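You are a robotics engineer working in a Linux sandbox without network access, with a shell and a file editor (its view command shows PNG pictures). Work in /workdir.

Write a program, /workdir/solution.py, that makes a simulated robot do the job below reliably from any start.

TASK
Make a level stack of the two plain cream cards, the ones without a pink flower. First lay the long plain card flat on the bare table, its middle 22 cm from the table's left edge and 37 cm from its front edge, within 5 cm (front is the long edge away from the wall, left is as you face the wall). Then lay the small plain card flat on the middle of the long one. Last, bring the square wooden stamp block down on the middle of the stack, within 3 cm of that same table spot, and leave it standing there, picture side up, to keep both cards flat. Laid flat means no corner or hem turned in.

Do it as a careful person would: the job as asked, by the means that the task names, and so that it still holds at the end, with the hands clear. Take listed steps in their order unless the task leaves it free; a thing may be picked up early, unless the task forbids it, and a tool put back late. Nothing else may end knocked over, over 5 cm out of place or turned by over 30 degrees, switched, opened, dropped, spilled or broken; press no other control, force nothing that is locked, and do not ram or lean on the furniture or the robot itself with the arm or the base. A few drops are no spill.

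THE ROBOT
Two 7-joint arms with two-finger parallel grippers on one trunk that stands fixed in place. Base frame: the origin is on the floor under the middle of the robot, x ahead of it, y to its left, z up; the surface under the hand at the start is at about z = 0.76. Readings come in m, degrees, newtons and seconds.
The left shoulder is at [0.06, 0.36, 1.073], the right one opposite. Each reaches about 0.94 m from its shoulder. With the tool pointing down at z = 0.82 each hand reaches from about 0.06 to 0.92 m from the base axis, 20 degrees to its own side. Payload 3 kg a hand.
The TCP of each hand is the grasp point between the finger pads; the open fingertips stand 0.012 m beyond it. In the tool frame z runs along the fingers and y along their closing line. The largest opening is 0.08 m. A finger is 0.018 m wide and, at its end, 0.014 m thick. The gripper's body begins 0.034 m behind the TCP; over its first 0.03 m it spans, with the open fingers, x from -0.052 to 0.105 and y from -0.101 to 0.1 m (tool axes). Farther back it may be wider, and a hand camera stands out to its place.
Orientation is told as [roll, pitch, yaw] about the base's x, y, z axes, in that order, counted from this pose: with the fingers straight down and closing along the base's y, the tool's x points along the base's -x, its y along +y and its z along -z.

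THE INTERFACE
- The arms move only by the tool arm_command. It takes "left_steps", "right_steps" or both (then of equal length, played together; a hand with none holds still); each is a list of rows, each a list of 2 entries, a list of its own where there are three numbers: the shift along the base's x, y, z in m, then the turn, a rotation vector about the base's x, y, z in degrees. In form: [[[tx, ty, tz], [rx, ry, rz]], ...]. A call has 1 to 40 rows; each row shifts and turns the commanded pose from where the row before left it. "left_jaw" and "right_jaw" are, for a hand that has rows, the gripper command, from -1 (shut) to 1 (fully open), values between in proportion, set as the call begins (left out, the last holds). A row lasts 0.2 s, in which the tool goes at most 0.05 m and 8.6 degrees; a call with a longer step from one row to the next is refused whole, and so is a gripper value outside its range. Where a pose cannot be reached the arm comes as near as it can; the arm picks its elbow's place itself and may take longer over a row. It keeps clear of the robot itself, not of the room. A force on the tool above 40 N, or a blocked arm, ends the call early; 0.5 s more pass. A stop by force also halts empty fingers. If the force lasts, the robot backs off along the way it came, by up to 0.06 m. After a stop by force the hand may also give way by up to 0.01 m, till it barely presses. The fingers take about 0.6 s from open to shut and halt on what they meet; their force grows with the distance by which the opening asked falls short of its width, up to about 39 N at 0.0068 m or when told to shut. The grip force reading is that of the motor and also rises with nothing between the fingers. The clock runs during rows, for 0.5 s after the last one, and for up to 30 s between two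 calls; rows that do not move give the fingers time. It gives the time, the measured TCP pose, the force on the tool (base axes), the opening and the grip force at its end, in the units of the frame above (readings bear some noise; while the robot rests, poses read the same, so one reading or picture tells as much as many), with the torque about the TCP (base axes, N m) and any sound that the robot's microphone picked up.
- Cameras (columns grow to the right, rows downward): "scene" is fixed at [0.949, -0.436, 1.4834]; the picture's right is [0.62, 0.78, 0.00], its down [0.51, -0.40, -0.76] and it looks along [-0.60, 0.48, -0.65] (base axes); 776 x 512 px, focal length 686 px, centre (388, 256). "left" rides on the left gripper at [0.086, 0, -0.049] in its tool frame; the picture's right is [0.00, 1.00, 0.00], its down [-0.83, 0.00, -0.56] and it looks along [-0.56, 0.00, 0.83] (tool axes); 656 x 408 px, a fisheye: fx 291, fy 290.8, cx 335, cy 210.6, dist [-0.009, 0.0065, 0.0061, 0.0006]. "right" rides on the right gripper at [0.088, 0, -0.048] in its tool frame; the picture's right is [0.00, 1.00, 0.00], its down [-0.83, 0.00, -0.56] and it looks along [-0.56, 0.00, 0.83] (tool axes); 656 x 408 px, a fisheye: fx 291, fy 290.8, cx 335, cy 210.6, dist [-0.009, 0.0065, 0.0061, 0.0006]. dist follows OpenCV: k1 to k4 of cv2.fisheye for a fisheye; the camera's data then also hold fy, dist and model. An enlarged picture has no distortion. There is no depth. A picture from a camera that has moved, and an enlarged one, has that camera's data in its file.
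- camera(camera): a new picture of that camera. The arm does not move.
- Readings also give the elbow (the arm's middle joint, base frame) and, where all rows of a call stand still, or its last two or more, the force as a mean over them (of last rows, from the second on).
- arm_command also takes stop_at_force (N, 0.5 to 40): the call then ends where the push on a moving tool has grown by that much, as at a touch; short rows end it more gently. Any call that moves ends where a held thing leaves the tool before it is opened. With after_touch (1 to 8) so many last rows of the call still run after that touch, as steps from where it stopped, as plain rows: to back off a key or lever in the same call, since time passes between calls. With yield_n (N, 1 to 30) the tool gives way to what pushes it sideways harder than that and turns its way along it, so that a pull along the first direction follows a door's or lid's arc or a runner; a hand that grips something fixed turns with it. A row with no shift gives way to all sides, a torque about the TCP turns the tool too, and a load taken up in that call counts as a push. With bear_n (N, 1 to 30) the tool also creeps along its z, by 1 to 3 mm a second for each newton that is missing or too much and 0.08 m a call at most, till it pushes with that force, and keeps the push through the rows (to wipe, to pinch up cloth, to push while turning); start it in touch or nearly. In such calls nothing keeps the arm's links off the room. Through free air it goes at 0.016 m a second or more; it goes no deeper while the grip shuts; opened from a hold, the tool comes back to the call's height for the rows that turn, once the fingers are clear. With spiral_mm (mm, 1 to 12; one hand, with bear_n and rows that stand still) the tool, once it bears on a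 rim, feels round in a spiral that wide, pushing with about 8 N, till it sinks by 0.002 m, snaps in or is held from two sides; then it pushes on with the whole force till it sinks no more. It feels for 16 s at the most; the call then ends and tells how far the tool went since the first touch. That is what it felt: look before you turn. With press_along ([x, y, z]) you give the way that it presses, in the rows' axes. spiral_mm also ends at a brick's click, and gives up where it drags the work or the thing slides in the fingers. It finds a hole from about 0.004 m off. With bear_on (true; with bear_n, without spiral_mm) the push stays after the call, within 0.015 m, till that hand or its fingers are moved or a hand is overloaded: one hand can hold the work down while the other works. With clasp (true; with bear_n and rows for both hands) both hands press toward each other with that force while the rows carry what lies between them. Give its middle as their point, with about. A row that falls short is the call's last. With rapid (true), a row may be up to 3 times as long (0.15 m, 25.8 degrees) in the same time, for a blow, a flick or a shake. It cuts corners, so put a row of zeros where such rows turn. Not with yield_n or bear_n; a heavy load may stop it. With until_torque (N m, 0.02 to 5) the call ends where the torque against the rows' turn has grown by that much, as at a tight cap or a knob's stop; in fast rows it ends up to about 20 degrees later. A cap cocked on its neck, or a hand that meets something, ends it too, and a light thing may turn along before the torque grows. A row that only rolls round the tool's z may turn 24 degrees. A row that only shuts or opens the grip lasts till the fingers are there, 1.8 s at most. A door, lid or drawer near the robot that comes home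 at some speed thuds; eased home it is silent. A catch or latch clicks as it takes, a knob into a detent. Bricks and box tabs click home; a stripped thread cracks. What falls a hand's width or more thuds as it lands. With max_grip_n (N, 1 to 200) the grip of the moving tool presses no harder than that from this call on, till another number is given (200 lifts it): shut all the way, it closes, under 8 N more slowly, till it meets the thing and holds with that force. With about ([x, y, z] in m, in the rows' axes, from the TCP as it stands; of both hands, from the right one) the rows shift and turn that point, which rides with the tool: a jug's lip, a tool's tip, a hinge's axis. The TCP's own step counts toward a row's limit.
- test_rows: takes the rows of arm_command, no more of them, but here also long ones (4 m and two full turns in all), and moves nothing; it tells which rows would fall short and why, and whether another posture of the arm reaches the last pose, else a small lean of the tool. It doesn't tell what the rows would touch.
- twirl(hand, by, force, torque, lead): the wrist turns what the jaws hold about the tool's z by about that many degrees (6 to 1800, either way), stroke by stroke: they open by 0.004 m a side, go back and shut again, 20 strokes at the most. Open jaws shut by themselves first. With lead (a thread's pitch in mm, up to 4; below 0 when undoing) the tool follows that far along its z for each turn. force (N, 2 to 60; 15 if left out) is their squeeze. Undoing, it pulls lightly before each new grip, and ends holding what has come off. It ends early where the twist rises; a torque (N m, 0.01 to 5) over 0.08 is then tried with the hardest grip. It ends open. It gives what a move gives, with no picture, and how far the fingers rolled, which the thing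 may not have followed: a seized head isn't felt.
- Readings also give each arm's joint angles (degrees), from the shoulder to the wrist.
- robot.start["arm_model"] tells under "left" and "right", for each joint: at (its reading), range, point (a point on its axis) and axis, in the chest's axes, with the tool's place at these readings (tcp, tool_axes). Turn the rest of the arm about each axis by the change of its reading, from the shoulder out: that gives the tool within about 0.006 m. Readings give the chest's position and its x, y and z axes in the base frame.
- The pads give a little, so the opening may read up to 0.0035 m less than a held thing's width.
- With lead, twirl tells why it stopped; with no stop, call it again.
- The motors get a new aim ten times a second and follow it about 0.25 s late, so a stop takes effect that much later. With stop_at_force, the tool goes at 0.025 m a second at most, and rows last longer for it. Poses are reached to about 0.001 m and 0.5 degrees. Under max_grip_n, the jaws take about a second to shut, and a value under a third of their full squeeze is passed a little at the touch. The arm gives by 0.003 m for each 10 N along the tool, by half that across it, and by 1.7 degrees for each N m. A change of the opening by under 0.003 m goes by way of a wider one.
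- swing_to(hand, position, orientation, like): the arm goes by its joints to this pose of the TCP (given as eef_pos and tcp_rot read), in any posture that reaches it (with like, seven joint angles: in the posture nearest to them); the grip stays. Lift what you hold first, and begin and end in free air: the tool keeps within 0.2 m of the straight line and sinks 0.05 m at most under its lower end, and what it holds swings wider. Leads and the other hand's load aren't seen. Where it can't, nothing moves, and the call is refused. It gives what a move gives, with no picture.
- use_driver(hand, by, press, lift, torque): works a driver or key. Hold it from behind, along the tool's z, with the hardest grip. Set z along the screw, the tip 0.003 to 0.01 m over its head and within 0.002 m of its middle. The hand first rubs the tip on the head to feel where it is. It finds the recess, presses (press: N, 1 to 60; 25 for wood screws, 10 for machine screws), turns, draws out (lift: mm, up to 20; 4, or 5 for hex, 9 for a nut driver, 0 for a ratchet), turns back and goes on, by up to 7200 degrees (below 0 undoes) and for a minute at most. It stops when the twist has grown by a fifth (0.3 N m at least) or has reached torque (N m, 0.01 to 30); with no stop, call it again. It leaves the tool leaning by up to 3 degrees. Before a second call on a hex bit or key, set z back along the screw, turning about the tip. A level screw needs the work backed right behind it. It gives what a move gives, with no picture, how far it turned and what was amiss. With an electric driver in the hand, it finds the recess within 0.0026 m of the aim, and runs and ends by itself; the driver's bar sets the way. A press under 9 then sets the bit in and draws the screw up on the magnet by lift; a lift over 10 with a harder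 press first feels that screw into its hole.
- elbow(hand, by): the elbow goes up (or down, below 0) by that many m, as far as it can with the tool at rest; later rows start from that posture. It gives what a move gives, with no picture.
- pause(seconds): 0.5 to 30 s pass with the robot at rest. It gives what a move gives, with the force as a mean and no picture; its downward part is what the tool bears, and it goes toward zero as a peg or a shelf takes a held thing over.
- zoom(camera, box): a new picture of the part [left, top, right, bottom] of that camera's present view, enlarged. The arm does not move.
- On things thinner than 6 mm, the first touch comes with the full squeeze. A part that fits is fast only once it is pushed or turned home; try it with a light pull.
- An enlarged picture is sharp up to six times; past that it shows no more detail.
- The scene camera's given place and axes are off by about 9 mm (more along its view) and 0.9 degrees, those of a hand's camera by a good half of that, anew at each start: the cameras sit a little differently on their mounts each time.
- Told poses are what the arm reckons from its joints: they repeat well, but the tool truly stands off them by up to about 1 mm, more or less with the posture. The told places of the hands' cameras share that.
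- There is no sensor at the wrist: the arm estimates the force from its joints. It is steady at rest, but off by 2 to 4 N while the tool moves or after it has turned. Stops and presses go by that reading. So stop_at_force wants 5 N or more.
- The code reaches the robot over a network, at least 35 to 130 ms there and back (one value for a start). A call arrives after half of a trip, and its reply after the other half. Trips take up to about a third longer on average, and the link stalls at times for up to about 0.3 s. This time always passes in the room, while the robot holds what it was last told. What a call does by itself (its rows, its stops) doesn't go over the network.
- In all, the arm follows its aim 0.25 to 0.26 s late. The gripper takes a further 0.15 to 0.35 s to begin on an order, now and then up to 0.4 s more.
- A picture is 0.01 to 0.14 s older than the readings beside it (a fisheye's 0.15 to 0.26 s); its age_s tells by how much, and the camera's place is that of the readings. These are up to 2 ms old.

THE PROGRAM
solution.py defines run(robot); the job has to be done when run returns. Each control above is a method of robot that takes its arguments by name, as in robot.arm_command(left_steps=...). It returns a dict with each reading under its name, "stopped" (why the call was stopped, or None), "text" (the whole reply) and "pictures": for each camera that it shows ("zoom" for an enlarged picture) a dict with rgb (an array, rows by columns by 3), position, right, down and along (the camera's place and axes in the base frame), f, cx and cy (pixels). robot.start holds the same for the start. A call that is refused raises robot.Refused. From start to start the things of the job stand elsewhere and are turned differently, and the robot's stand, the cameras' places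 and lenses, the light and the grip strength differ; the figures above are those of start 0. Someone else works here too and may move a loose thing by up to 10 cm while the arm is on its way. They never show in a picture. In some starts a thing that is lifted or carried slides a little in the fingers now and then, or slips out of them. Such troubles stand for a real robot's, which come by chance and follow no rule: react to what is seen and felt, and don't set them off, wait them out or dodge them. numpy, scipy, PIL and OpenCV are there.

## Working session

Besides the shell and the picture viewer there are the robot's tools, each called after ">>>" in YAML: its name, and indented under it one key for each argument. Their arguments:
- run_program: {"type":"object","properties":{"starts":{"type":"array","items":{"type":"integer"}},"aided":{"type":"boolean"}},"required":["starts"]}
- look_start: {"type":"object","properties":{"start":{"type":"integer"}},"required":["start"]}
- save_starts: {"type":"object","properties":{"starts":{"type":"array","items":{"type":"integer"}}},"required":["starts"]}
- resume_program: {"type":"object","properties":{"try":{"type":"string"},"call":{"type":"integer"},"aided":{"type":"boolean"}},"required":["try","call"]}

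Start 0 reads:
t: 0.0
left_eef_pos: [0.5018, 0.252, 1.0743]
left_tcp_rot: [0.0, 0.0, 0.0]
left_contact_force: [0.0, 0.0, 0.0]
left_torque: [0.0, 0.0, 0.0]
left_width: 0.0799
left_finger_force: 0.0
left_joint angles: [7.1, -16.1, 6.2, 135.7, 2.0, 60.3, 12.1]
left_elbow: [0.05, 0.3519, 1.399]
right_eef_pos: [0.4734, -0.2289, 1.0086]
right_tcp_rot: [0.0, 0.0, 0.0]
right_contact_force: [0.0, 0.0, 0.0]
right_torque: [0.0, 0.0, 0.0]
right_width: 0.0799
right_finger_force: 0.1
right_joint angles: [8.6, -15.0, 9.0, 144.9, 3.0, 50.0, 15.3]
right_elbow: [0.0551, -0.3479, 1.3991]
chest position: [0.0, 0.0002, 1.0729]
chest axes: [[1.0, 0.0, 0.0], [0.0, 1.0, 0.0], [0.0, 0.0, 1.0]]
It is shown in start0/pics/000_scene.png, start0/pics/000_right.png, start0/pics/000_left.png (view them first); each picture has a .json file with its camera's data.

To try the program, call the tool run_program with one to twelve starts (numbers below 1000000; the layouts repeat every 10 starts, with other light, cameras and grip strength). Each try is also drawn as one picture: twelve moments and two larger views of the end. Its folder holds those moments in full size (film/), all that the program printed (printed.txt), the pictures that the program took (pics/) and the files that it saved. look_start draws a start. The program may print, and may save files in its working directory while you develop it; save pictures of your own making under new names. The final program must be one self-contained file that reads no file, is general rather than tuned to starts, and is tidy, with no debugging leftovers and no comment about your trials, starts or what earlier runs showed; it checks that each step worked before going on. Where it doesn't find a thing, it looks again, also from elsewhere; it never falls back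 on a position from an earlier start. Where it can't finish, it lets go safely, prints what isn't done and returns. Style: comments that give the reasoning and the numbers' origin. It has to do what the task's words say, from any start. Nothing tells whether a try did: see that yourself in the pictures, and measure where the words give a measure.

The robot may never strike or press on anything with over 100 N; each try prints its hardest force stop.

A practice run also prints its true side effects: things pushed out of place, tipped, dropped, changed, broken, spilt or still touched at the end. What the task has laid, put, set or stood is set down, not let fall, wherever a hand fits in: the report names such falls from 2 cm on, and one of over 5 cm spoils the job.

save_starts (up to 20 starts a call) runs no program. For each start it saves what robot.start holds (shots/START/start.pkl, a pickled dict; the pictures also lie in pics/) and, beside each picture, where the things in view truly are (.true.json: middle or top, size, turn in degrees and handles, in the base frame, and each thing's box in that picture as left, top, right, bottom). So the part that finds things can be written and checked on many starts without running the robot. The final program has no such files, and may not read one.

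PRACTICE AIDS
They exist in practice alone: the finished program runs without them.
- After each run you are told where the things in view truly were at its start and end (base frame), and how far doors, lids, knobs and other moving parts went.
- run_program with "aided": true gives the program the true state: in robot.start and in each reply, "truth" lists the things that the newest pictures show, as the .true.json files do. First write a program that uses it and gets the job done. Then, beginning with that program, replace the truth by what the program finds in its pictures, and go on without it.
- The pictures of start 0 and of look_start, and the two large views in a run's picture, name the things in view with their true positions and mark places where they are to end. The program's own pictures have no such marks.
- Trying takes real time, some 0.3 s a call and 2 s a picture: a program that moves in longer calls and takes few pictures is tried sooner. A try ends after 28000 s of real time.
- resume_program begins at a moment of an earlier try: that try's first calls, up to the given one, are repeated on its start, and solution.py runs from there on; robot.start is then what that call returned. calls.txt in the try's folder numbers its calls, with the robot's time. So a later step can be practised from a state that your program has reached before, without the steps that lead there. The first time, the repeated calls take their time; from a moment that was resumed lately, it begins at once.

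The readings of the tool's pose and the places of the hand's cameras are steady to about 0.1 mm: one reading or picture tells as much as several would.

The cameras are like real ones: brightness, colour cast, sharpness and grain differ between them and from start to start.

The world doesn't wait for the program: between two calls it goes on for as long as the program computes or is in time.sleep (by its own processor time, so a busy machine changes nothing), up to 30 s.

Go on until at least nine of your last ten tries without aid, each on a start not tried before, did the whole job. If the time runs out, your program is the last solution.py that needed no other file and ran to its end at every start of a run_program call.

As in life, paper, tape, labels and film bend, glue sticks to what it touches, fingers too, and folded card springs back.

```bash
cd /workdir; ls -laR . | head -50; cat start0/pics/*.json; nproc; python3 -V
```

```text
.:
total 16
drwxr-xr-x  4 agent agent 4096 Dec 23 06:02 .
drwxr-xr-x 22 root  root  4096 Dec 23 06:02 ..
drwxr-xr-x  2 agent agent 4096 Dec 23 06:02 pics
drwxr-xr-x  3 agent agent 4096 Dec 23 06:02 start0

./pics:
total 8
drwxr-xr-x 2 agent agent 4096 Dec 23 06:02 .
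drwxr-xr-x 4 agent agent 4096 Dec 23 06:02 ..

./start0:
total 12
drwxr-xr-x 3 agent agent 4096 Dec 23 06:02 .
drwxr-xr-x 4 agent agent 4096 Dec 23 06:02 ..
drwxr-xr-x 2 agent agent 4096 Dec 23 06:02 pics

./start0/pics:
total 1332
drwxr-xr-x 2 agent agent   4096 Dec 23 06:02 .
drwxr-xr-x 3 agent agent   4096 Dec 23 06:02 ..
-rw-r--r-- 1 agent agent    270 Jan  1  1970 000_left.json
-rw-r--r-- 1 agent agent 394572 Jan  1  1970 000_left.png
-rw-r--r-- 1 agent agent    270 Jan  1  1970 000_right.json
-rw-r--r-- 1 agent agent 389660 Jan  1  1970 000_right.png
-rw-r--r-- 1 agent agent    196 Jan  1  1970 000_scene.json
-rw-r--r-- 1 agent agent 550366 Jan  1  1970 000_scene.png
{"position": [0.4161, 0.2519, 1.1235], "right": [0.0011, 1.0, 0.0011], "down": [0.8272, -0.0015, 0.5618], "along": [0.5618, 0.0004, -0.8273], "f": 291.0, "cx": 335.0, "cy": 210.6, "fy": 290.8, "dist": [-0.009, 0.0065, 0.0061, 0.0006], "model": "fisheye", "age_s": 0.184}{"position": [0.3856, -0.229, 1.0559], "right": [0.0009, 1.0, 0.0015], "down": [0.8276, -0.0015, 0.5613], "along": [0.5613, 0.0008, -0.8276], "f": 291.0, "cx": 335.0, "cy": 210.6, "fy": 290.8, "dist": [-0.009, 0.0065, 0.0061, 0.0006], "model": "fisheye", "age_s": 0.253}{"position": [0.949, -0.436, 1.4834], "right": [0.6225, 0.7826, 0.0], "down": [0.5057, -0.4022, -0.7632], "along": [-0.5973, 0.4751, -0.6461], "f": 686.4, "cx": 388.0, "cy": 256.0, "age_s": 0.049}2
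Python 3.13.15
```

View /workdir/start0/pics/000_scene.png

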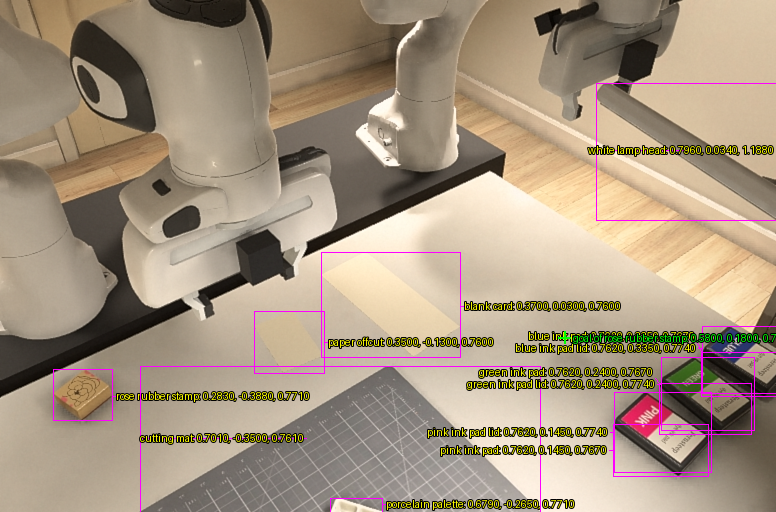

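View /workdir/start0/pics/000_right.png

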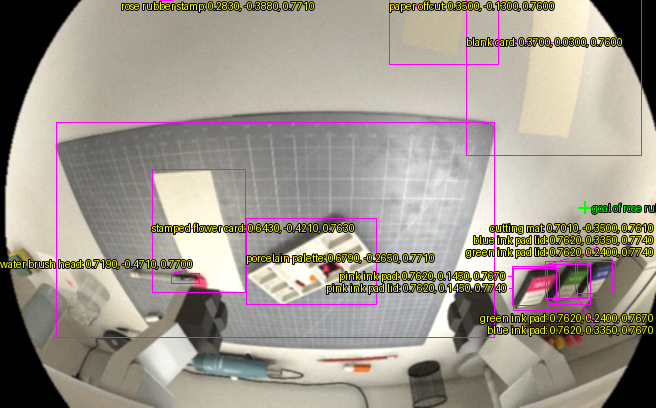

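View /workdir/start0/pics/000_left.png

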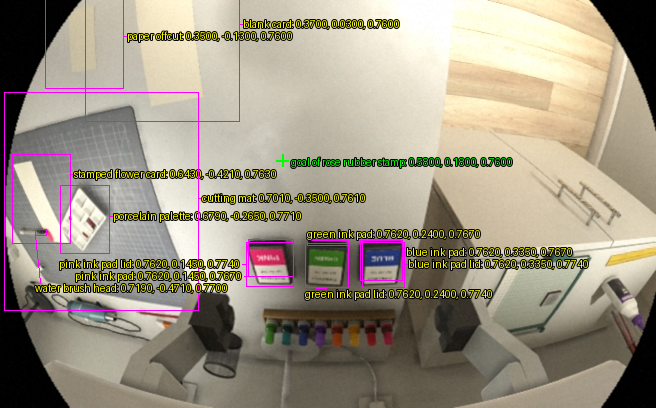

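>>> save_starts:
  starts: [0,1,2,3,4,5,6,7,8,9,10,11,12,13,14,15,16,17,18,19]

```text
shots/0: start.pkl, pics/000_scene.true.json, pics/000_right.true.json, pics/000_left.true.json
shots/1: start.pkl, pics/000_scene.true.json, pics/000_right.true.json, pics/000_left.true.json
shots/2: start.pkl, pics/000_scene.true.json, pics/000_right.true.json, pics/000_left.true.json
shots/3: start.pkl, pics/000_scene.true.json, pics/000_right.true.json, pics/000_left.true.json
shots/4: start.pkl, pics/000_scene.true.json, pics/000_right.true.json, pics/000_left.true.json
shots/5: start.pkl, pics/000_scene.true.json, pics/000_right.true.json, pics/000_left.true.json
shots/6: start.pkl, pics/000_scene.true.json, pics/000_right.true.json, pics/000_left.true.json
shots/7: start.pkl, pics/000_scene.true.json, pics/000_right.true.json, pics/000_left.true.json
shots/8: start.pkl, pics/000_scene.true.json, pics/000_right.true.json, pics/000_left.true.json
shots/9: start.pkl, pics/000_scene.true.json, pics/000_right.true.json, pics/000_left.true.json
shots/10: start.pkl, pics/000_scene.true.json, pics/000_right.true.json, pics/000_left.true.json
shots/11: start.pkl, pics/000_scene.true.json, pics/000_right.true.json, pics/000_left.true.json
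shots/12: start.pkl, pics/000_scene.true.json, pics/000_right.true.json, pics/000_left.true.json
shots/13: start.pkl, pics/000_scene.true.json, pics/000_right.true.json, pics/000_left.true.json
shots/14: start.pkl, pics/000_scene.true.json, pics/000_right.true.json, pics/000_left.true.json
shots/15: start.pkl, pics/000_scene.true.json, pics/000_right.true.json, pics/000_left.true.json
shots/16: start.pkl, pics/000_scene.true.json, pics/000_right.true.json, pics/000_left.true.json
shots/17: start.pkl, pics/000_scene.true.json, pics/000_right.true.json, pics/000_left.true.json
shots/18: start.pkl, pics/000_scene.true.json, pics/000_right.true.json, pics/000_left.true.json
shots/19: start.pkl, pics/000_scene.true.json, pics/000_right.true.json, pics/000_left.true.json
```

```bash
cd /workdir; ls -R shots/0; cat shots/0/pics/*.true.json; python3 -c "
import pickle,pprint
d=pickle.load(open('shots/0/start.pkl','rb'))
for k,v in d.items():
    if k=='pictures':
        for c,p in v.items(): print(c,{a:(b if a!='rgb' else b.shape) for a,b in p.items()})
    else: print(k, v)
"
```

```text
shots/0:
pics
start.pkl

shots/0/pics:
000_left.json
000_left.png
000_left.true.json
000_right.json
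000_right.png
000_right.true.json
000_scene.json
000_scene.png
000_scene.true.json
{"time_s": 0.0, "things": [{"name": "blank card", "centre": [0.37, 0.03, 0.76], "corners": [[0.479, -0.01, 0.76], [0.476, 0.078, 0.76], [0.261, 0.07, 0.76], [0.264, -0.018, 0.76]], "top_z": 0.76, "own_corners": [[0.261, 0.07, 0.76], [0.264, -0.018, 0.76], [0.479, -0.01, 0.76], [0.476, 0.078, 0.76]], "lies_open": 1.0, "box": [85, -68, 239, 121]}, {"name": "table left side", "top": [0.58, 0.18, 0.76], "size": [0.38, 0.22], "yaw": -90.0}, {"name": "paper offcut", "centre": [0.35, -0.13, 0.76], "corners": [[0.403, -0.106, 0.76], [0.304, -0.094, 0.76], [0.297, -0.154, 0.76], [0.396, -0.166, 0.76]], "top_z": 0.76, "own_corners": [[0.304, -0.094, 0.76], [0.297, -0.154, 0.76], [0.396, -0.166, 0.76], [0.403, -0.106, 0.76]], "lies_open": 1.0, "box": [45, -13, 123, 88]}, {"name": "rose rubber stamp", "centre": [0.283, -0.388, 0.771], "size": [0.048, 0.048, 0.023], "yaw": 108.0, "tilt": 0, "foot_top_z": [0.76, 0.783]}, {"name": "porcelain palette", "centre": [0.679, -0.265, 0.771], "size": [0.171, 0.081, 0.016], "yaw": -55.0, "tilt": 0, "foot_top_z": [0.763, 0.779], "box": [60, 185, 109, 253]}, {"name": "stamped flower card", "centre": [0.643, -0.421, 0.763], "corners": [[0.752, -0.465, 0.763], [0.751, -0.376, 0.763], [0.535, -0.378, 0.763], [0.536, -0.467, 0.763]], "top_z": 0.763, "own_corners": [[0.535, -0.378, 0.763], [0.536, -0.467, 0.763], [0.752, -0.465, 0.763], [0.751, -0.376, 0.763]], "lies_open": 1.0, "box": [12, 154, 70, 243]}, {"name": "cutting mat", "centre": [0.701, -0.35, 0.761], "size": [0.61, 0.457, 0.003], "yaw": -90.0, "tilt": 0, "foot_top_z": [0.76, 0.763], "box": [4, 92, 198, 310]}, {"name": "white lamp head", "centre": [0.796, 0.034, 1.188], "moves": "turns", "axis": [-0.43, 0.9,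 0.0], "pivot": [0.87, 0.078, 1.185], "now": -0.0, "shut_open": [0.0, 35.0]}, {"name": "green ink pad lid", "centre": [0.762, 0.24, 0.774], "size": [0.066, 0.092, 0.011], "yaw": -94.0, "tilt": 0, "foot_top_z": [0.768, 0.779], "box": [305, 243, 348, 287]}, {"name": "green ink pad", "centre": [0.762, 0.24, 0.767], "size": [0.066, 0.092, 0.014], "yaw": -94.0, "tilt": 0, "foot_top_z": [0.76, 0.774], "box": [307, 240, 348, 245]}, {"name": "blue ink pad lid", "centre": [0.762, 0.335, 0.774], "size": [0.066, 0.092, 0.011], "yaw": -88.0, "tilt": 0, "foot_top_z": [0.768, 0.779], "box": [362, 242, 404, 287]}, {"name": "pink ink pad lid", "centre": [0.762, 0.145, 0.774], "size": [0.066, 0.092, 0.011], "yaw": -87.0, "tilt": 0, "foot_top_z": [0.768, 0.779], "box": [246, 242, 293, 286]}, {"name": "blue ink pad", "centre": [0.762, 0.335, 0.767], "size": [0.066, 0.092, 0.014], "yaw": -88.0, "tilt": 0, "foot_top_z": [0.76, 0.774], "box": [360, 240, 402, 280]}, {"name": "pink ink pad", "centre": [0.762, 0.145, 0.767], "size": [0.066, 0.092, 0.014], "yaw": -87.0, "tilt": 0, "foot_top_z": [0.76, 0.774], "box": [248, 239, 293, 276]}, {"name": "water brush head", "centre": [0.719, -0.471, 0.77], "size": [0.013, 0.013, 0.05], "yaw": -178.0, "tilt": 90, "foot_top_z": [0.762, 0.777], "box": [35, 229, 46, 235]}]}{"time_s": 0.0, "things": [{"name": "blank card", "centre": [0.37, 0.03, 0.76], "corners": [[0.479, -0.01, 0.76], [0.476, 0.078, 0.76], [0.261, 0.07, 0.76], [0.264, -0.018, 0.76]], "top_z": 0.76, "own_corners": [[0.261, 0.07, 0.76], [0.264, -0.018, 0.76], [0.479, -0.01, 0.76], [0.476, 0.078, 0.76]], "lies_open": 1.0, "box": [466, -71, 641, 155]}, {"name": "table left side", "top": [0.58, 0.18, 0.76], "size": [0.38, 0.22], "yaw": -90.0}, {"name": "paper offcut", "centre": [0.35, -0.13, 0.76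], "corners": [[0.403, -0.106, 0.76], [0.304, -0.094, 0.76], [0.297, -0.154, 0.76], [0.396, -0.166, 0.76]], "top_z": 0.76, "own_corners": [[0.304, -0.094, 0.76], [0.297, -0.154, 0.76], [0.396, -0.166, 0.76], [0.403, -0.106, 0.76]], "lies_open": 1.0, "box": [389, -52, 498, 64]}, {"name": "rose rubber stamp", "centre": [0.283, -0.388, 0.771], "size": [0.048, 0.048, 0.023], "yaw": 108.0, "tilt": 0, "foot_top_z": [0.76, 0.783], "box": [121, -91, 223, -2]}, {"name": "porcelain palette", "centre": [0.679, -0.265, 0.771], "size": [0.171, 0.081, 0.016], "yaw": -55.0, "tilt": 0, "foot_top_z": [0.763, 0.779], "box": [246, 218, 376, 304]}, {"name": "stamped flower card", "centre": [0.643, -0.421, 0.763], "corners": [[0.752, -0.465, 0.763], [0.751, -0.376, 0.763], [0.535, -0.378, 0.763], [0.536, -0.467, 0.763]], "top_z": 0.763, "own_corners": [[0.535, -0.378, 0.763], [0.536, -0.467, 0.763], [0.752, -0.465, 0.763], [0.751, -0.376, 0.763]], "lies_open": 1.0, "box": [152, 169, 245, 292]}, {"name": "cutting mat", "centre": [0.701, -0.35, 0.761], "size": [0.61, 0.457, 0.003], "yaw": -90.0, "tilt": 0, "foot_top_z": [0.76, 0.763], "box": [56, 122, 494, 337]}, {"name": "white lamp head", "centre": [0.796, 0.034, 1.188], "moves": "turns", "axis": [-0.43, 0.9, 0.0], "pivot": [0.87, 0.078, 1.185], "now": -0.0, "shut_open": [0.0, 35.0]}, {"name": "green ink pad lid", "centre": [0.762, 0.24, 0.774], "size": [0.066, 0.092, 0.011], "yaw": -94.0, "tilt": 0, "foot_top_z": [0.768, 0.779], "box": [547, 264, 590, 304]}, {"name": "green ink pad", "centre": [0.762, 0.24, 0.767], "size": [0.066, 0.092, 0.014], "yaw": -94.0, "tilt": 0, "foot_top_z": [0.76, 0.774], "box": [545, 261, 587, 298]}, {"name": "blue ink pad lid", "centre": [0.762, 0.335, 0.774], "size": [0.066, 0.092, 0.011], "yaw": -88.0, "tilt":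 0, "foot_top_z": [0.768, 0.779], "box": [577, 261, 615, 297]}, {"name": "pink ink pad lid", "centre": [0.762, 0.145, 0.774], "size": [0.066, 0.092, 0.011], "yaw": -87.0, "tilt": 0, "foot_top_z": [0.768, 0.779], "box": [513, 268, 559, 310]}, {"name": "blue ink pad", "centre": [0.762, 0.335, 0.767], "size": [0.066, 0.092, 0.014], "yaw": -88.0, "tilt": 0, "foot_top_z": [0.76, 0.774], "box": [575, 259, 612, 293]}, {"name": "pink ink pad", "centre": [0.762, 0.145, 0.767], "size": [0.066, 0.092, 0.014], "yaw": -87.0, "tilt": 0, "foot_top_z": [0.76, 0.774], "box": [512, 266, 556, 305]}, {"name": "water brush head", "centre": [0.719, -0.471, 0.77], "size": [0.013, 0.013, 0.05], "yaw": -178.0, "tilt": 90, "foot_top_z": [0.762, 0.777], "box": [171, 273, 199, 283]}]}{"time_s": 0.0, "things": [{"name": "blank card", "centre": [0.37, 0.03, 0.76], "corners": [[0.479, -0.01, 0.76], [0.476, 0.078, 0.76], [0.261, 0.07, 0.76], [0.264, -0.018, 0.76]], "top_z": 0.76, "own_corners": [[0.261, 0.07, 0.76], [0.264, -0.018, 0.76], [0.479, -0.01, 0.76], [0.476, 0.078, 0.76]], "lies_open": 1.0, "box": [321, 252, 460, 357]}, {"name": "table left side", "top": [0.58, 0.18, 0.76], "size": [0.38, 0.22], "yaw": -90.0}, {"name": "paper offcut", "centre": [0.35, -0.13, 0.76], "corners": [[0.403, -0.106, 0.76], [0.304, -0.094, 0.76], [0.297, -0.154, 0.76], [0.396, -0.166, 0.76]], "top_z": 0.76, "own_corners": [[0.304, -0.094, 0.76], [0.297, -0.154, 0.76], [0.396, -0.166, 0.76], [0.403, -0.106, 0.76]], "lies_open": 1.0, "box": [254, 311, 324, 373]}, {"name": "rose rubber stamp", "centre": [0.283, -0.388, 0.771], "size": [0.048, 0.048, 0.023], "yaw": 108.0, "tilt": 0, "foot_top_z": [0.76, 0.783], "box": [53, 369, 112, 420]}, {"name": "porcelain palette", "centre": [0.679, -0.265, 0.771], "size": [0.171, 0.081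, 0.016], "yaw": -55.0, "tilt": 0, "foot_top_z": [0.763, 0.779], "box": [330, 498, 382, 512]}, {"name": "stamped flower card", "centre": [0.643, -0.421, 0.763], "corners": [[0.752, -0.465, 0.763], [0.751, -0.376, 0.763], [0.535, -0.378, 0.763], [0.536, -0.467, 0.763]], "top_z": 0.763, "own_corners": [[0.535, -0.378, 0.763], [0.536, -0.467, 0.763], [0.752, -0.465, 0.763], [0.751, -0.376, 0.763]], "lies_open": 1.0}, {"name": "cutting mat", "centre": [0.701, -0.35, 0.761], "size": [0.61, 0.457, 0.003], "yaw": -90.0, "tilt": 0, "foot_top_z": [0.76, 0.763], "box": [140, 366, 540, 512]}, {"name": "white lamp head", "centre": [0.796, 0.034, 1.188], "moves": "turns", "axis": [-0.43, 0.9, 0.0], "pivot": [0.87, 0.078, 1.185], "now": -0.0, "shut_open": [0.0, 35.0], "box": [596, 83, 776, 220]}, {"name": "green ink pad lid", "centre": [0.762, 0.24, 0.774], "size": [0.066, 0.092, 0.011], "yaw": -94.0, "tilt": 0, "foot_top_z": [0.768, 0.779], "box": [661, 357, 754, 430]}, {"name": "green ink pad", "centre": [0.762, 0.24, 0.767], "size": [0.066, 0.092, 0.014], "yaw": -94.0, "tilt": 0, "foot_top_z": [0.76, 0.774], "box": [659, 383, 751, 434]}, {"name": "blue ink pad lid", "centre": [0.762, 0.335, 0.774], "size": [0.066, 0.092, 0.011], "yaw": -88.0, "tilt": 0, "foot_top_z": [0.768, 0.779], "box": [702, 326, 776, 393]}, {"name": "pink ink pad lid", "centre": [0.762, 0.145, 0.774], "size": [0.066, 0.092, 0.011], "yaw": -87.0, "tilt": 0, "foot_top_z": [0.768, 0.779], "box": [614, 392, 711, 472]}, {"name": "blue ink pad", "centre": [0.762, 0.335, 0.767], "size": [0.066, 0.092, 0.014], "yaw": -88.0, "tilt": 0, "foot_top_z": [0.76, 0.774], "box": [701, 352, 776, 396]}, {"name": "pink ink pad", "centre": [0.762, 0.145, 0.767], "size": [0.066, 0.092, 0.014], "yaw": -87.0, "tilt": 0, "foot_top_z":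 [0.76, 0.774], "box": [613, 424, 708, 476]}, {"name": "water brush head", "centre": [0.719, -0.471, 0.77], "size": [0.013, 0.013, 0.05], "yaw": -178.0, "tilt": 90, "foot_top_z": [0.762, 0.777]}]}stopped None
text t: 0.0
left_eef_pos: [0.5018, 0.252, 1.0743]
left_tcp_rot: [0.0, 0.0, 0.0]
left_contact_force: [0.0, 0.0, 0.0]
left_torque: [0.0, 0.0, 0.0]
left_width: 0.0799
left_finger_force: 0.0
left_joint angles: [7.1, -16.1, 6.2, 135.7, 2.0, 60.3, 12.1]
left_elbow: [0.05, 0.3519, 1.399]
right_eef_pos: [0.4734, -0.2289, 1.0086]
right_tcp_rot: [0.0, 0.0, 0.0]
right_contact_force: [0.0, 0.0, 0.0]
right_torque: [0.0, 0.0, 0.0]
right_width: 0.0799
right_finger_force: 0.1
right_joint angles: [8.6, -15.0, 9.0, 144.9, 3.0, 50.0, 15.3]
right_elbow: [0.0551, -0.3479, 1.3991]
chest position: [0.0, 0.0002, 1.0729]
chest axes: [[1.0, 0.0, 0.0], [0.0, 1.0, 0.0], [0.0, 0.0, 1.0]]
t 0.0
left_eef_pos [0.5018, 0.252, 1.0743]
left_tcp_rot [0.0, 0.0, 0.0]
left_contact_force [0.0, 0.0, 0.0]
left_torque [0.0, 0.0, 0.0]
left_width 0.0799
left_finger_force 0.0
left_joint angles [7.1, -16.1, 6.2, 135.7, 2.0, 60.3, 12.1]
left_elbow [0.05, 0.3519, 1.399]
right_eef_pos [0.4734, -0.2289, 1.0086]
right_tcp_rot [0.0, 0.0, 0.0]
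right_contact_force [0.0, 0.0, 0.0]
right_torque [0.0, 0.0, 0.0]
right_width 0.0799
right_finger_force 0.1
right_joint angles [8.6, -15.0, 9.0, 144.9, 3.0, 50.0, 15.3]
right_elbow [0.0551, -0.3479, 1.3991]
chest position [0.0, 0.0002, 1.0729]
chest axes [[1.0, 0.0, 0.0], [0.0, 1.0, 0.0], [0.0, 0.0, 1.0]]
scene {'position': array([ 0.949 , -0.436 ,  1.4834]), 'right': array([0.6225, 0.7826, 0.    ]), 'down': array([ 0.5057, -0.4022, -0.7632]), 'along': array([-0.5973,  0.4751, -0.6461]), 'f': 686.4, 'cx': 388.0, 'cy': 256.0, 'age_s': 0.049, 'rgb': (512, 776, 3)}
right {'position': array([ 0.3856, -0.229 ,  1.0559]), 'right': array([9.0e-04, 1.0e+00, 1.5e-03]), 'down': array([ 0.8276, -0.0015,  0.5613]), 'along': array([ 5.613e-01,  8.000e-04, -8.276e-01]), 'f': 291.0, 'cx': 335.0, 'cy': 210.6, 'fy': 290.8, 'dist': array([-0.009 ,  0.0065,  0.0061,  0.0006]), 'model': 'fisheye', 'age_s': 0.253, 'rgb': (408, 656, 3)}
left {'position': array([0.4161, 0.2519, 1.1235]), 'right': array([0.0011, 1.    , 0.0011]), 'down': array([ 0.8272, -0.0015,  0.5618]), 'along': array([ 5.618e-01,  4.000e-04, -8.273e-01]), 'f': 291.0, 'cx': 335.0, 'cy': 210.6, 'fy': 290.8, 'dist': array([-0.009 ,  0.0065,  0.0061,  0.0006]), 'model': 'fisheye', 'age_s': 0.184, 'rgb': (408, 656, 3)}
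arm_model {'left': {'at': [7.14, -16.12, 6.25, 135.66, 1.98, 60.35, 12.14], 'range': [[-164.0, 164.0], [-99.0, 99.0], [-164.0, 164.0], [6.0, 174.0], [-164.0, 164.0], [-33.0, 179.0], [-209.0, 119.0]], 'point': [[0.06, 0.36, 0.0], [0.06, 0.36, 0.0], [-0.027, 0.3709, 0.3036], [0.05, 0.3522, 0.3263], [0.4156, 0.2706, 0.2082], [0.4156, 0.2706, 0.2082], [0.5017, 0.252, 0.1012]], 'axis': [[0.0, 0.0, -1.0], [0.1242, 0.9923, 0.0], [0.2754, -0.0345, -0.9607], [0.2272, 0.9734, 0.0302], [-0.8498, 0.183, 0.4943], [0.2106, 0.9776, 0.0001], [-0.0005, 0.0, 1.0]], 'slides': [False, False, False, False, False, False, False], 'tcp': [0.5017, 0.252, 0.0012], 'tool_axes': [[-1.0, 0.0003, -0.0005], [0.0003, 1.0, 0.0], [0.0005, 0.0, -1.0]]}, 'right': {'at': [8.58, -15.04, 8.95, 144.89, 3.03, 50.04, 15.29], 'range': [[-164.0, 164.0], [-99.0, 99.0], [-164.0, 164.0], [6.0, 174.0], [-164.0, 164.0], [-33.0, 179.0], [-209.0, 119.0]], 'point': [[0.06, -0.36, 0.0], [0.06, -0.36, 0.0], [-0.0211, -0.3722, 0.3052], [0.0548, -0.3478, 0.3263], [0.3886, -0.2521, 0.1427], [0.3886, -0.2521, 0.1427], [0.4734, -0.2289, 0.0357]], 'axis': [[0.0, 0.0, 1.0], [-0.1492, 0.9888, 0.0], [-0.2566, -0.0387, 0.9657], [-0.2959, 0.9544, -0.0404], [0.7392, 0.202, -0.6425], [-0.2636, 0.9646, 0.0001], [-0.0004, 0.0, -1.0]], 'slides': [False, False, False, False, False, False, False], 'tcp': [0.4734, -0.2289, -0.0643], 'tool_axes': [[-1.0, 0.0002, 0.0004], [0.0002, 1.0, 0.0], [-0.0004, 0.0, -1.0]]}}
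```

```bash
cd /workdir; cat > tr.py <<'E'
import json,pickle,numpy as np
def truth(s):
    T={}
    for c in ['scene','left','right']:
        for t in json.load(open(f'shots/{s}/pics/000_{c}.true.json'))['things']:
            T.setdefault(t['name'],t)
    return T
if __name__=='__main__':
  for s in range(20):
    T=truth(s); d=pickle.load(open(f'shots/{s}/start.pkl','rb'))
    print('==',s, d['left_eef_pos'],d['right_eef_pos'],d['pictures']['scene']['position'],d['pictures']['scene']['f'], d['chest position'])
    for n in T:
        t=T[n]
        if 'card' in n or 'offcut' in n:
            c=np.array(t['own_corners']); e=c[2]-c[1]; 
            print('  ',n,t['centre'],round(np.degrees(np.arctan2(e[1],e[0]))),np.linalg.norm(c[1]-c[0]).round(3),np.linalg.norm(e).round(3))
        elif 'lid' in n: continue
        else: print('  ',n,t.get('centre',t.get('top')),t.get('yaw'),t.get('size'))
E
python3 tr.py | head -150
python3 -c "
from PIL import Image
for c,(w,h) in [('scene',(776,512))]:
  for k in range(2):
    im=Image.new('RGB',(w*2,h*3))
    for i in range(6):
        s=k*6+i
        im.paste(Image.open(f'/workdir/shots/{s}/pics/000_{c}.png'),((i%2)*w,(i//2)*h))
    im.save(f'/tmp/m{k}.png')
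"
```

```text
== 0 [0.5018, 0.252, 1.0743] [0.4734, -0.2289, 1.0086] [ 0.949  -0.436   1.4834] 686.4 [0.0, 0.0002, 1.0729]
   blank card [0.37, 0.03, 0.76] 2 0.088 0.215
   table left side [0.58, 0.18, 0.76] -90.0 [0.38, 0.22]
   paper offcut [0.35, -0.13, 0.76] -7 0.06 0.1
   rose rubber stamp [0.283, -0.388, 0.771] 108.0 [0.048, 0.048, 0.023]
   porcelain palette [0.679, -0.265, 0.771] -55.0 [0.171, 0.081, 0.016]
   stamped flower card [0.643, -0.421, 0.763] 1 0.089 0.216
   cutting mat [0.701, -0.35, 0.761] -90.0 [0.61, 0.457, 0.003]
   white lamp head [0.796, 0.034, 1.188] None None
   green ink pad [0.762, 0.24, 0.767] -94.0 [0.066, 0.092, 0.014]
   blue ink pad [0.762, 0.335, 0.767] -88.0 [0.066, 0.092, 0.014]
   pink ink pad [0.762, 0.145, 0.767] -87.0 [0.066, 0.092, 0.014]
   water brush head [0.719, -0.471, 0.77] -178.0 [0.013, 0.013, 0.05]
== 1 [0.5147, 0.2629, 1.0854] [0.6647, -0.182, 1.0671] [0.3401 0.9593 1.7262] 703.4 [0.0, -0.0002, 1.0732]
   blank card [0.42, 0.08, 0.76] 2 0.088 0.215
   table left side [0.63, 0.23, 0.76] -90.0 [0.38, 0.22]
   paper offcut [0.4, -0.08, 0.76] -7 0.06 0.1
   rose rubber stamp [0.351, -0.195, 0.771] 66.0 [0.048, 0.048, 0.023]
   porcelain palette [0.729, -0.215, 0.771] -55.0 [0.171, 0.081, 0.016]
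   cutting mat [0.751, -0.3, 0.761] -90.0 [0.61, 0.457, 0.003]
   white lamp head [0.846, 0.084, 1.188] None None
   stamped flower card [0.693, -0.371, 0.763] 1 0.089 0.216
   water brush head [0.769, -0.421, 0.77] -178.0 [0.013, 0.013, 0.05]
   green ink pad [0.812, 0.29, 0.767] -94.0 [0.066, 0.092, 0.014]
   pink ink pad [0.812, 0.195, 0.767] -87.0 [0.066, 0.092, 0.014]
   water brush [0.771, -0.491, 0.77] -178.0 [0.013, 0.013, 0.103]
== 2 [0.6559, 0.2066, 1.071] [0.6049, -0.324, 1.0569] [0.4078 0.6005 1.4983] 608.7 [-0.0001, -0.0, 1.0727]
   blank card [0.37, -0.02, 0.76] 2 0.088 0.215
   table left side [0.58, 0.13, 0.76] -90.0 [0.38, 0.22]
   paper offcut [0.35, -0.18, 0.76] -7 0.06 0.1
   rose rubber stamp [0.355, -0.335, 0.771] 117.0 [0.048, 0.048, 0.023]
   porcelain palette [0.679, -0.316, 0.771] -55.0 [0.171, 0.081, 0.016]
   cutting mat [0.701, -0.4, 0.761] -90.0 [0.61, 0.457, 0.003]
   green ink pad [0.762, 0.19, 0.767] -94.0 [0.066, 0.092, 0.014]
   stamped flower card [0.643, -0.472, 0.763] 1 0.089 0.216
   blue ink pad [0.762, 0.285, 0.767] -88.0 [0.066, 0.092, 0.014]
   pink ink pad [0.762, 0.095, 0.767] -87.0 [0.066, 0.092, 0.014]
   orange ink cap [0.925, 0.212, 0.822] -85.0 [0.018, 0.018, 0.022]
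   purple ink cap [0.925, 0.178, 0.822] -88.0 [0.018, 0.018, 0.022]
   yellow ink cap [0.925, 0.246, 0.822] -98.0 [0.018, 0.018, 0.022]
== 3 [0.5947, 0.117, 1.087] [0.5094, -0.2498, 1.0616] [0.9157 0.4292 1.3444] 703.4 [-0.0002, -0.0001, 1.0732]
   blank card [0.37, -0.07, 0.76] 2 0.088 0.215
   table left side [0.58, 0.08, 0.76] -90.0 [0.38, 0.22]
   paper offcut [0.35, -0.23, 0.76] -7 0.06 0.1
   rose rubber stamp [0.359, -0.367, 0.771] -149.0 [0.048, 0.048, 0.023]
   white lamp head [0.796, -0.066, 1.188] None None
   porcelain palette [0.679, -0.366, 0.771] -55.0 [0.171, 0.081, 0.016]
   green ink pad [0.762, 0.14, 0.767] -94.0 [0.066, 0.092, 0.014]
   pink ink pad [0.762, 0.045, 0.767] -87.0 [0.066, 0.092, 0.014]
   blue ink pad [0.762, 0.235, 0.767] -88.0 [0.066, 0.092, 0.014]
   cutting mat [0.701, -0.45, 0.761] -90.0 [0.61, 0.457, 0.003]
   purple ink cap [0.925, 0.128, 0.822] -88.0 [0.018, 0.018, 0.022]
   blue ink cap [0.925, 0.094, 0.822] -97.0 [0.018, 0.018, 0.022]
   orange ink cap [0.925, 0.162, 0.822] -85.0 [0.018, 0.018, 0.022]
== 4 [0.5252, 0.1756, 1.0633] [0.5992, -0.2447, 1.0595] [0.2239 0.6161 1.52  ] 659.8 [0.0, 0.0001, 1.0732]
   blank card [0.37, 0.03, 0.76] 2 0.088 0.215
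   table left side [0.58, 0.18, 0.76] -90.0 [0.38, 0.22]
   paper offcut [0.35, -0.13, 0.76] -7 0.06 0.1
   rose rubber stamp [0.423, -0.442, 0.771] -9.0 [0.048, 0.048, 0.023]
   porcelain palette [0.679, -0.266, 0.771] -55.0 [0.171, 0.081, 0.016]
   cutting mat [0.701, -0.35, 0.761] -90.0 [0.61, 0.457, 0.003]
   stamped flower card [0.643, -0.422, 0.763] 1 0.089 0.216
   pink ink pad [0.762, 0.145, 0.767] -87.0 [0.066, 0.092, 0.014]
   green ink pad [0.762, 0.24, 0.767] -94.0 [0.066, 0.092, 0.014]
   water brush head [0.718, -0.471, 0.77] -178.0 [0.013, 0.013, 0.05]
   blue ink pad [0.762, 0.335, 0.767] -88.0 [0.066, 0.092, 0.014]
   water brush [0.721, -0.541, 0.77] -178.0 [0.013, 0.013, 0.103]
== 5 [0.5398, 0.3629, 1.0098] [0.4812, -0.1783, 1.0491] [1.0326 0.0263 1.5565] 655.7 [-0.0, -0.0001, 1.073]
   blank card [0.42, 0.08, 0.76] 2 0.088 0.215
   table left side [0.63, 0.23, 0.76] -90.0 [0.38, 0.22]
   paper offcut [0.4, -0.08, 0.76] -7 0.06 0.1
   rose rubber stamp [0.287, -0.27, 0.771] 0.0 [0.048, 0.048, 0.023]
   blue ink pad [0.812, 0.385, 0.767] -88.0 [0.066, 0.092, 0.014]
   green ink pad [0.812, 0.29, 0.767] -94.0 [0.066, 0.092, 0.014]
   porcelain palette [0.729, -0.216, 0.771] -55.0 [0.171, 0.081, 0.016]
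   pink ink pad [0.812, 0.195, 0.767] -87.0 [0.066, 0.092, 0.014]
   stamped flower card [0.693, -0.372, 0.763] 1 0.089 0.216
   cutting mat [0.751, -0.3, 0.761] -90.0 [0.61, 0.457, 0.003]
== 6 [0.6042, 0.2622, 1.0779] [0.5029, -0.2477, 1.0086] [0.1233 0.6166 1.3746] 644.3 [-0.0, 0.0001, 1.0732]
   blank card [0.42, -0.02, 0.76] 2 0.088 0.215
   table left side [0.63, 0.13, 0.76] -90.0 [0.38, 0.22]
   paper offcut [0.4, -0.18, 0.76] -7 0.06 0.1
   rose rubber stamp [0.293, -0.375, 0.771] -132.0 [0.048, 0.048, 0.023]
   porcelain palette [0.729, -0.316, 0.771] -55.0 [0.171, 0.081, 0.016]
   blue ink pad [0.812, 0.285, 0.767] -88.0 [0.066, 0.092, 0.014]
   green ink pad [0.812, 0.19, 0.767] -94.0 [0.066, 0.092, 0.014]
   cutting mat [0.751, -0.4, 0.761] -90.0 [0.61, 0.457, 0.003]
   stamped flower card [0.693, -0.472, 0.763] 1 0.089 0.216
   pink ink pad [0.812, 0.095, 0.767] -87.0 [0.066, 0.092, 0.014]
   yellow ink cap [0.975, 0.246, 0.822] -98.0 [0.018, 0.018, 0.022]
   red ink cap [0.975, 0.28, 0.822] -84.0 [0.018, 0.018, 0.022]
== 7 [0.5736, 0.2249, 1.0423] [0.6231, -0.2779, 1.0799] [ 1.0058 -0.4358  1.4809] 703.4 [-0.0, 0.0001, 1.0728]
   blank card [0.37, 0.03, 0.76] 2 0.088 0.215
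   table left side [0.58, 0.18, 0.76] -90.0 [0.38, 0.22]
   paper offcut [0.35, -0.13, 0.76] -7 0.06 0.1
   rose rubber stamp [0.339, -0.44, 0.771] 38.0 [0.048, 0.048, 0.023]
   porcelain palette [0.679, -0.266, 0.771] -55.0 [0.171, 0.081, 0.016]
   white lamp head [0.796, 0.034, 1.188] None None
   green ink pad [0.762, 0.24, 0.767] -94.0 [0.066, 0.092, 0.014]
   cutting mat [0.701, -0.35, 0.761] -90.0 [0.61, 0.457, 0.003]
   pink ink pad [0.762, 0.145, 0.767] -87.0 [0.066, 0.092, 0.014]
   stamped flower card [0.643, -0.422, 0.763] 1 0.089 0.216
   blue ink pad [0.762, 0.335, 0.767] -88.0 [0.066, 0.092, 0.014]
   water brush head [0.718, -0.471, 0.77] -178.0 [0.013, 0.013, 0.05]
   purple ink cap [0.925, 0.228, 0.822] -88.0 [0.018, 0.018, 0.022]
== 8 [0.4373, 0.3845, 1.0374] [0.5841, -0.0354, 0.9908] [0.9915 0.9014 1.6407] 703.4 [-0.0001, -0.0001, 1.0731]
   blank card [0.37, 0.13, 0.76] 2 0.088 0.215
   table left side [0.58, 0.28, 0.76] -90.0 [0.38, 0.22]
   paper offcut [0.35, -0.03, 0.76] -7 0.06 0.1
   rose rubber stamp [0.232, -0.219, 0.771] -10.0 [0.048, 0.048, 0.023]
   porcelain palette [0.679, -0.165, 0.771] -55.0 [0.171, 0.081, 0.016]
   cutting mat [0.701, -0.25, 0.761] -90.0 [0.61, 0.457, 0.003]
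   white lamp head [0.796, 0.134, 1.188] None None
   stamped flower card [0.643, -0.321, 0.763] 1 0.089 0.216
   pink ink pad [0.762, 0.245, 0.767] -87.0 [0.066, 0.092, 0.014]
   green ink pad [0.762, 0.34, 0.767] -94.0 [0.066, 0.092, 0.014]
   blue ink pad [0.762, 0.435, 0.767] -88.0 [0.066, 0.092, 0.014]
   water brush head [0.719, -0.371, 0.77] -178.0 [0.013, 0.013, 0.05]
== 9 [0.4394, 0.288, 1.0544] [0.62, -0.1401, 1.0476] [0.8754 0.5499 1.3746] 653.3 [0.0002, -0.0001, 1.0732]
   blank card [0.37, 0.03, 0.76] 2 0.088 0.215
   table left side [0.58, 0.18, 0.76] -90.0 [0.38, 0.22]
   paper offcut [0.35, -0.13, 0.76] -7 0.06 0.1
   rose rubber stamp [0.389, -0.207, 0.771] -15.0 [0.048, 0.048, 0.023]
   white lamp head [0.796, 0.034, 1.188] None None
   porcelain palette [0.679, -0.265, 0.771] -55.0 [0.171, 0.081, 0.016]
   cutting mat [0.701, -0.35, 0.761] -90.0 [0.61, 0.457, 0.003]
   stamped flower card [0.643, -0.421, 0.763] 1 0.089 0.216
   pink ink pad [0.762, 0.145, 0.767] -87.0 [0.066, 0.092, 0.014]
   blue ink pad [0.762, 0.335, 0.767] -88.0 [0.066, 0.092, 0.014]
   green ink pad [0.762, 0.24, 0.767] -94.0 [0.066, 0.092, 0.014]
   water brush head [0.719, -0.471, 0.77] -178.0 [0.013, 0.013, 0.05]
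== 10 [0.5051, 0.185, 1.0897] [0.5226, -0.1711, 1.0252] [0.3807 0.7019 1.4349] 631.4 [0.0001, -0.0001, 1.0732]
   blank card [0.37, 0.03, 0.76] 2 0.088 0.215
   table left side [0.58, 0.18, 0.76] -90.0 [0.38, 0.22]
   paper offcut [0.35, -0.13, 0.76] -7 0.06 0.1
   rose rubber stamp [0.283, -0.388, 0.771] 108.0 [0.048, 0.048, 0.023]
   porcelain palette [0.679, -0.266, 0.771] -55.0 [0.171, 0.081, 0.016]
   cutting mat [0.701, -0.35, 0.761] -90.0 [0.61, 0.457, 0.003]
   stamped flower card [0.643, -0.422, 0.763] 1 0.089 0.216
   pink ink pad [0.762, 0.145, 0.767] -87.0 [0.066, 0.092, 0.014]
   green ink pad [0.762, 0.24, 0.767] -94.0 [0.066, 0.092, 0.014]
   blue ink pad [0.762, 0.335, 0.767] -88.0 [0.066, 0.092, 0.014]
   water brush head [0.718, -0.471, 0.77] -178.0 [0.013, 0.013, 0.05]
== 11 [0.5605, 0.3863, 1.0129] [0.5301, -0.1622, 1.0571] [0.8752 0.6782 1.3333] 610.2 [-0.0002, 0.0002, 1.0731]
   blank card [0.42, 0.08, 0.76] 2 0.088 0.215
   table left side [0.63, 0.23, 0.76] -90.0 [0.38, 0.22]
   paper offcut [0.4, -0.08, 0.76] -7 0.06 0.1
   rose rubber stamp [0.351, -0.195, 0.771] 66.0 [0.048, 0.048, 0.023]
   blue ink pad [0.812, 0.385, 0.767] -88.0 [0.066, 0.092, 0.014]
   porcelain palette [0.729, -0.216, 0.771] -55.0 [0.171, 0.081, 0.016]Exception ignored on flushing sys.stdout:
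BrokenPipeError: [Errno 32] Broken pipe
```

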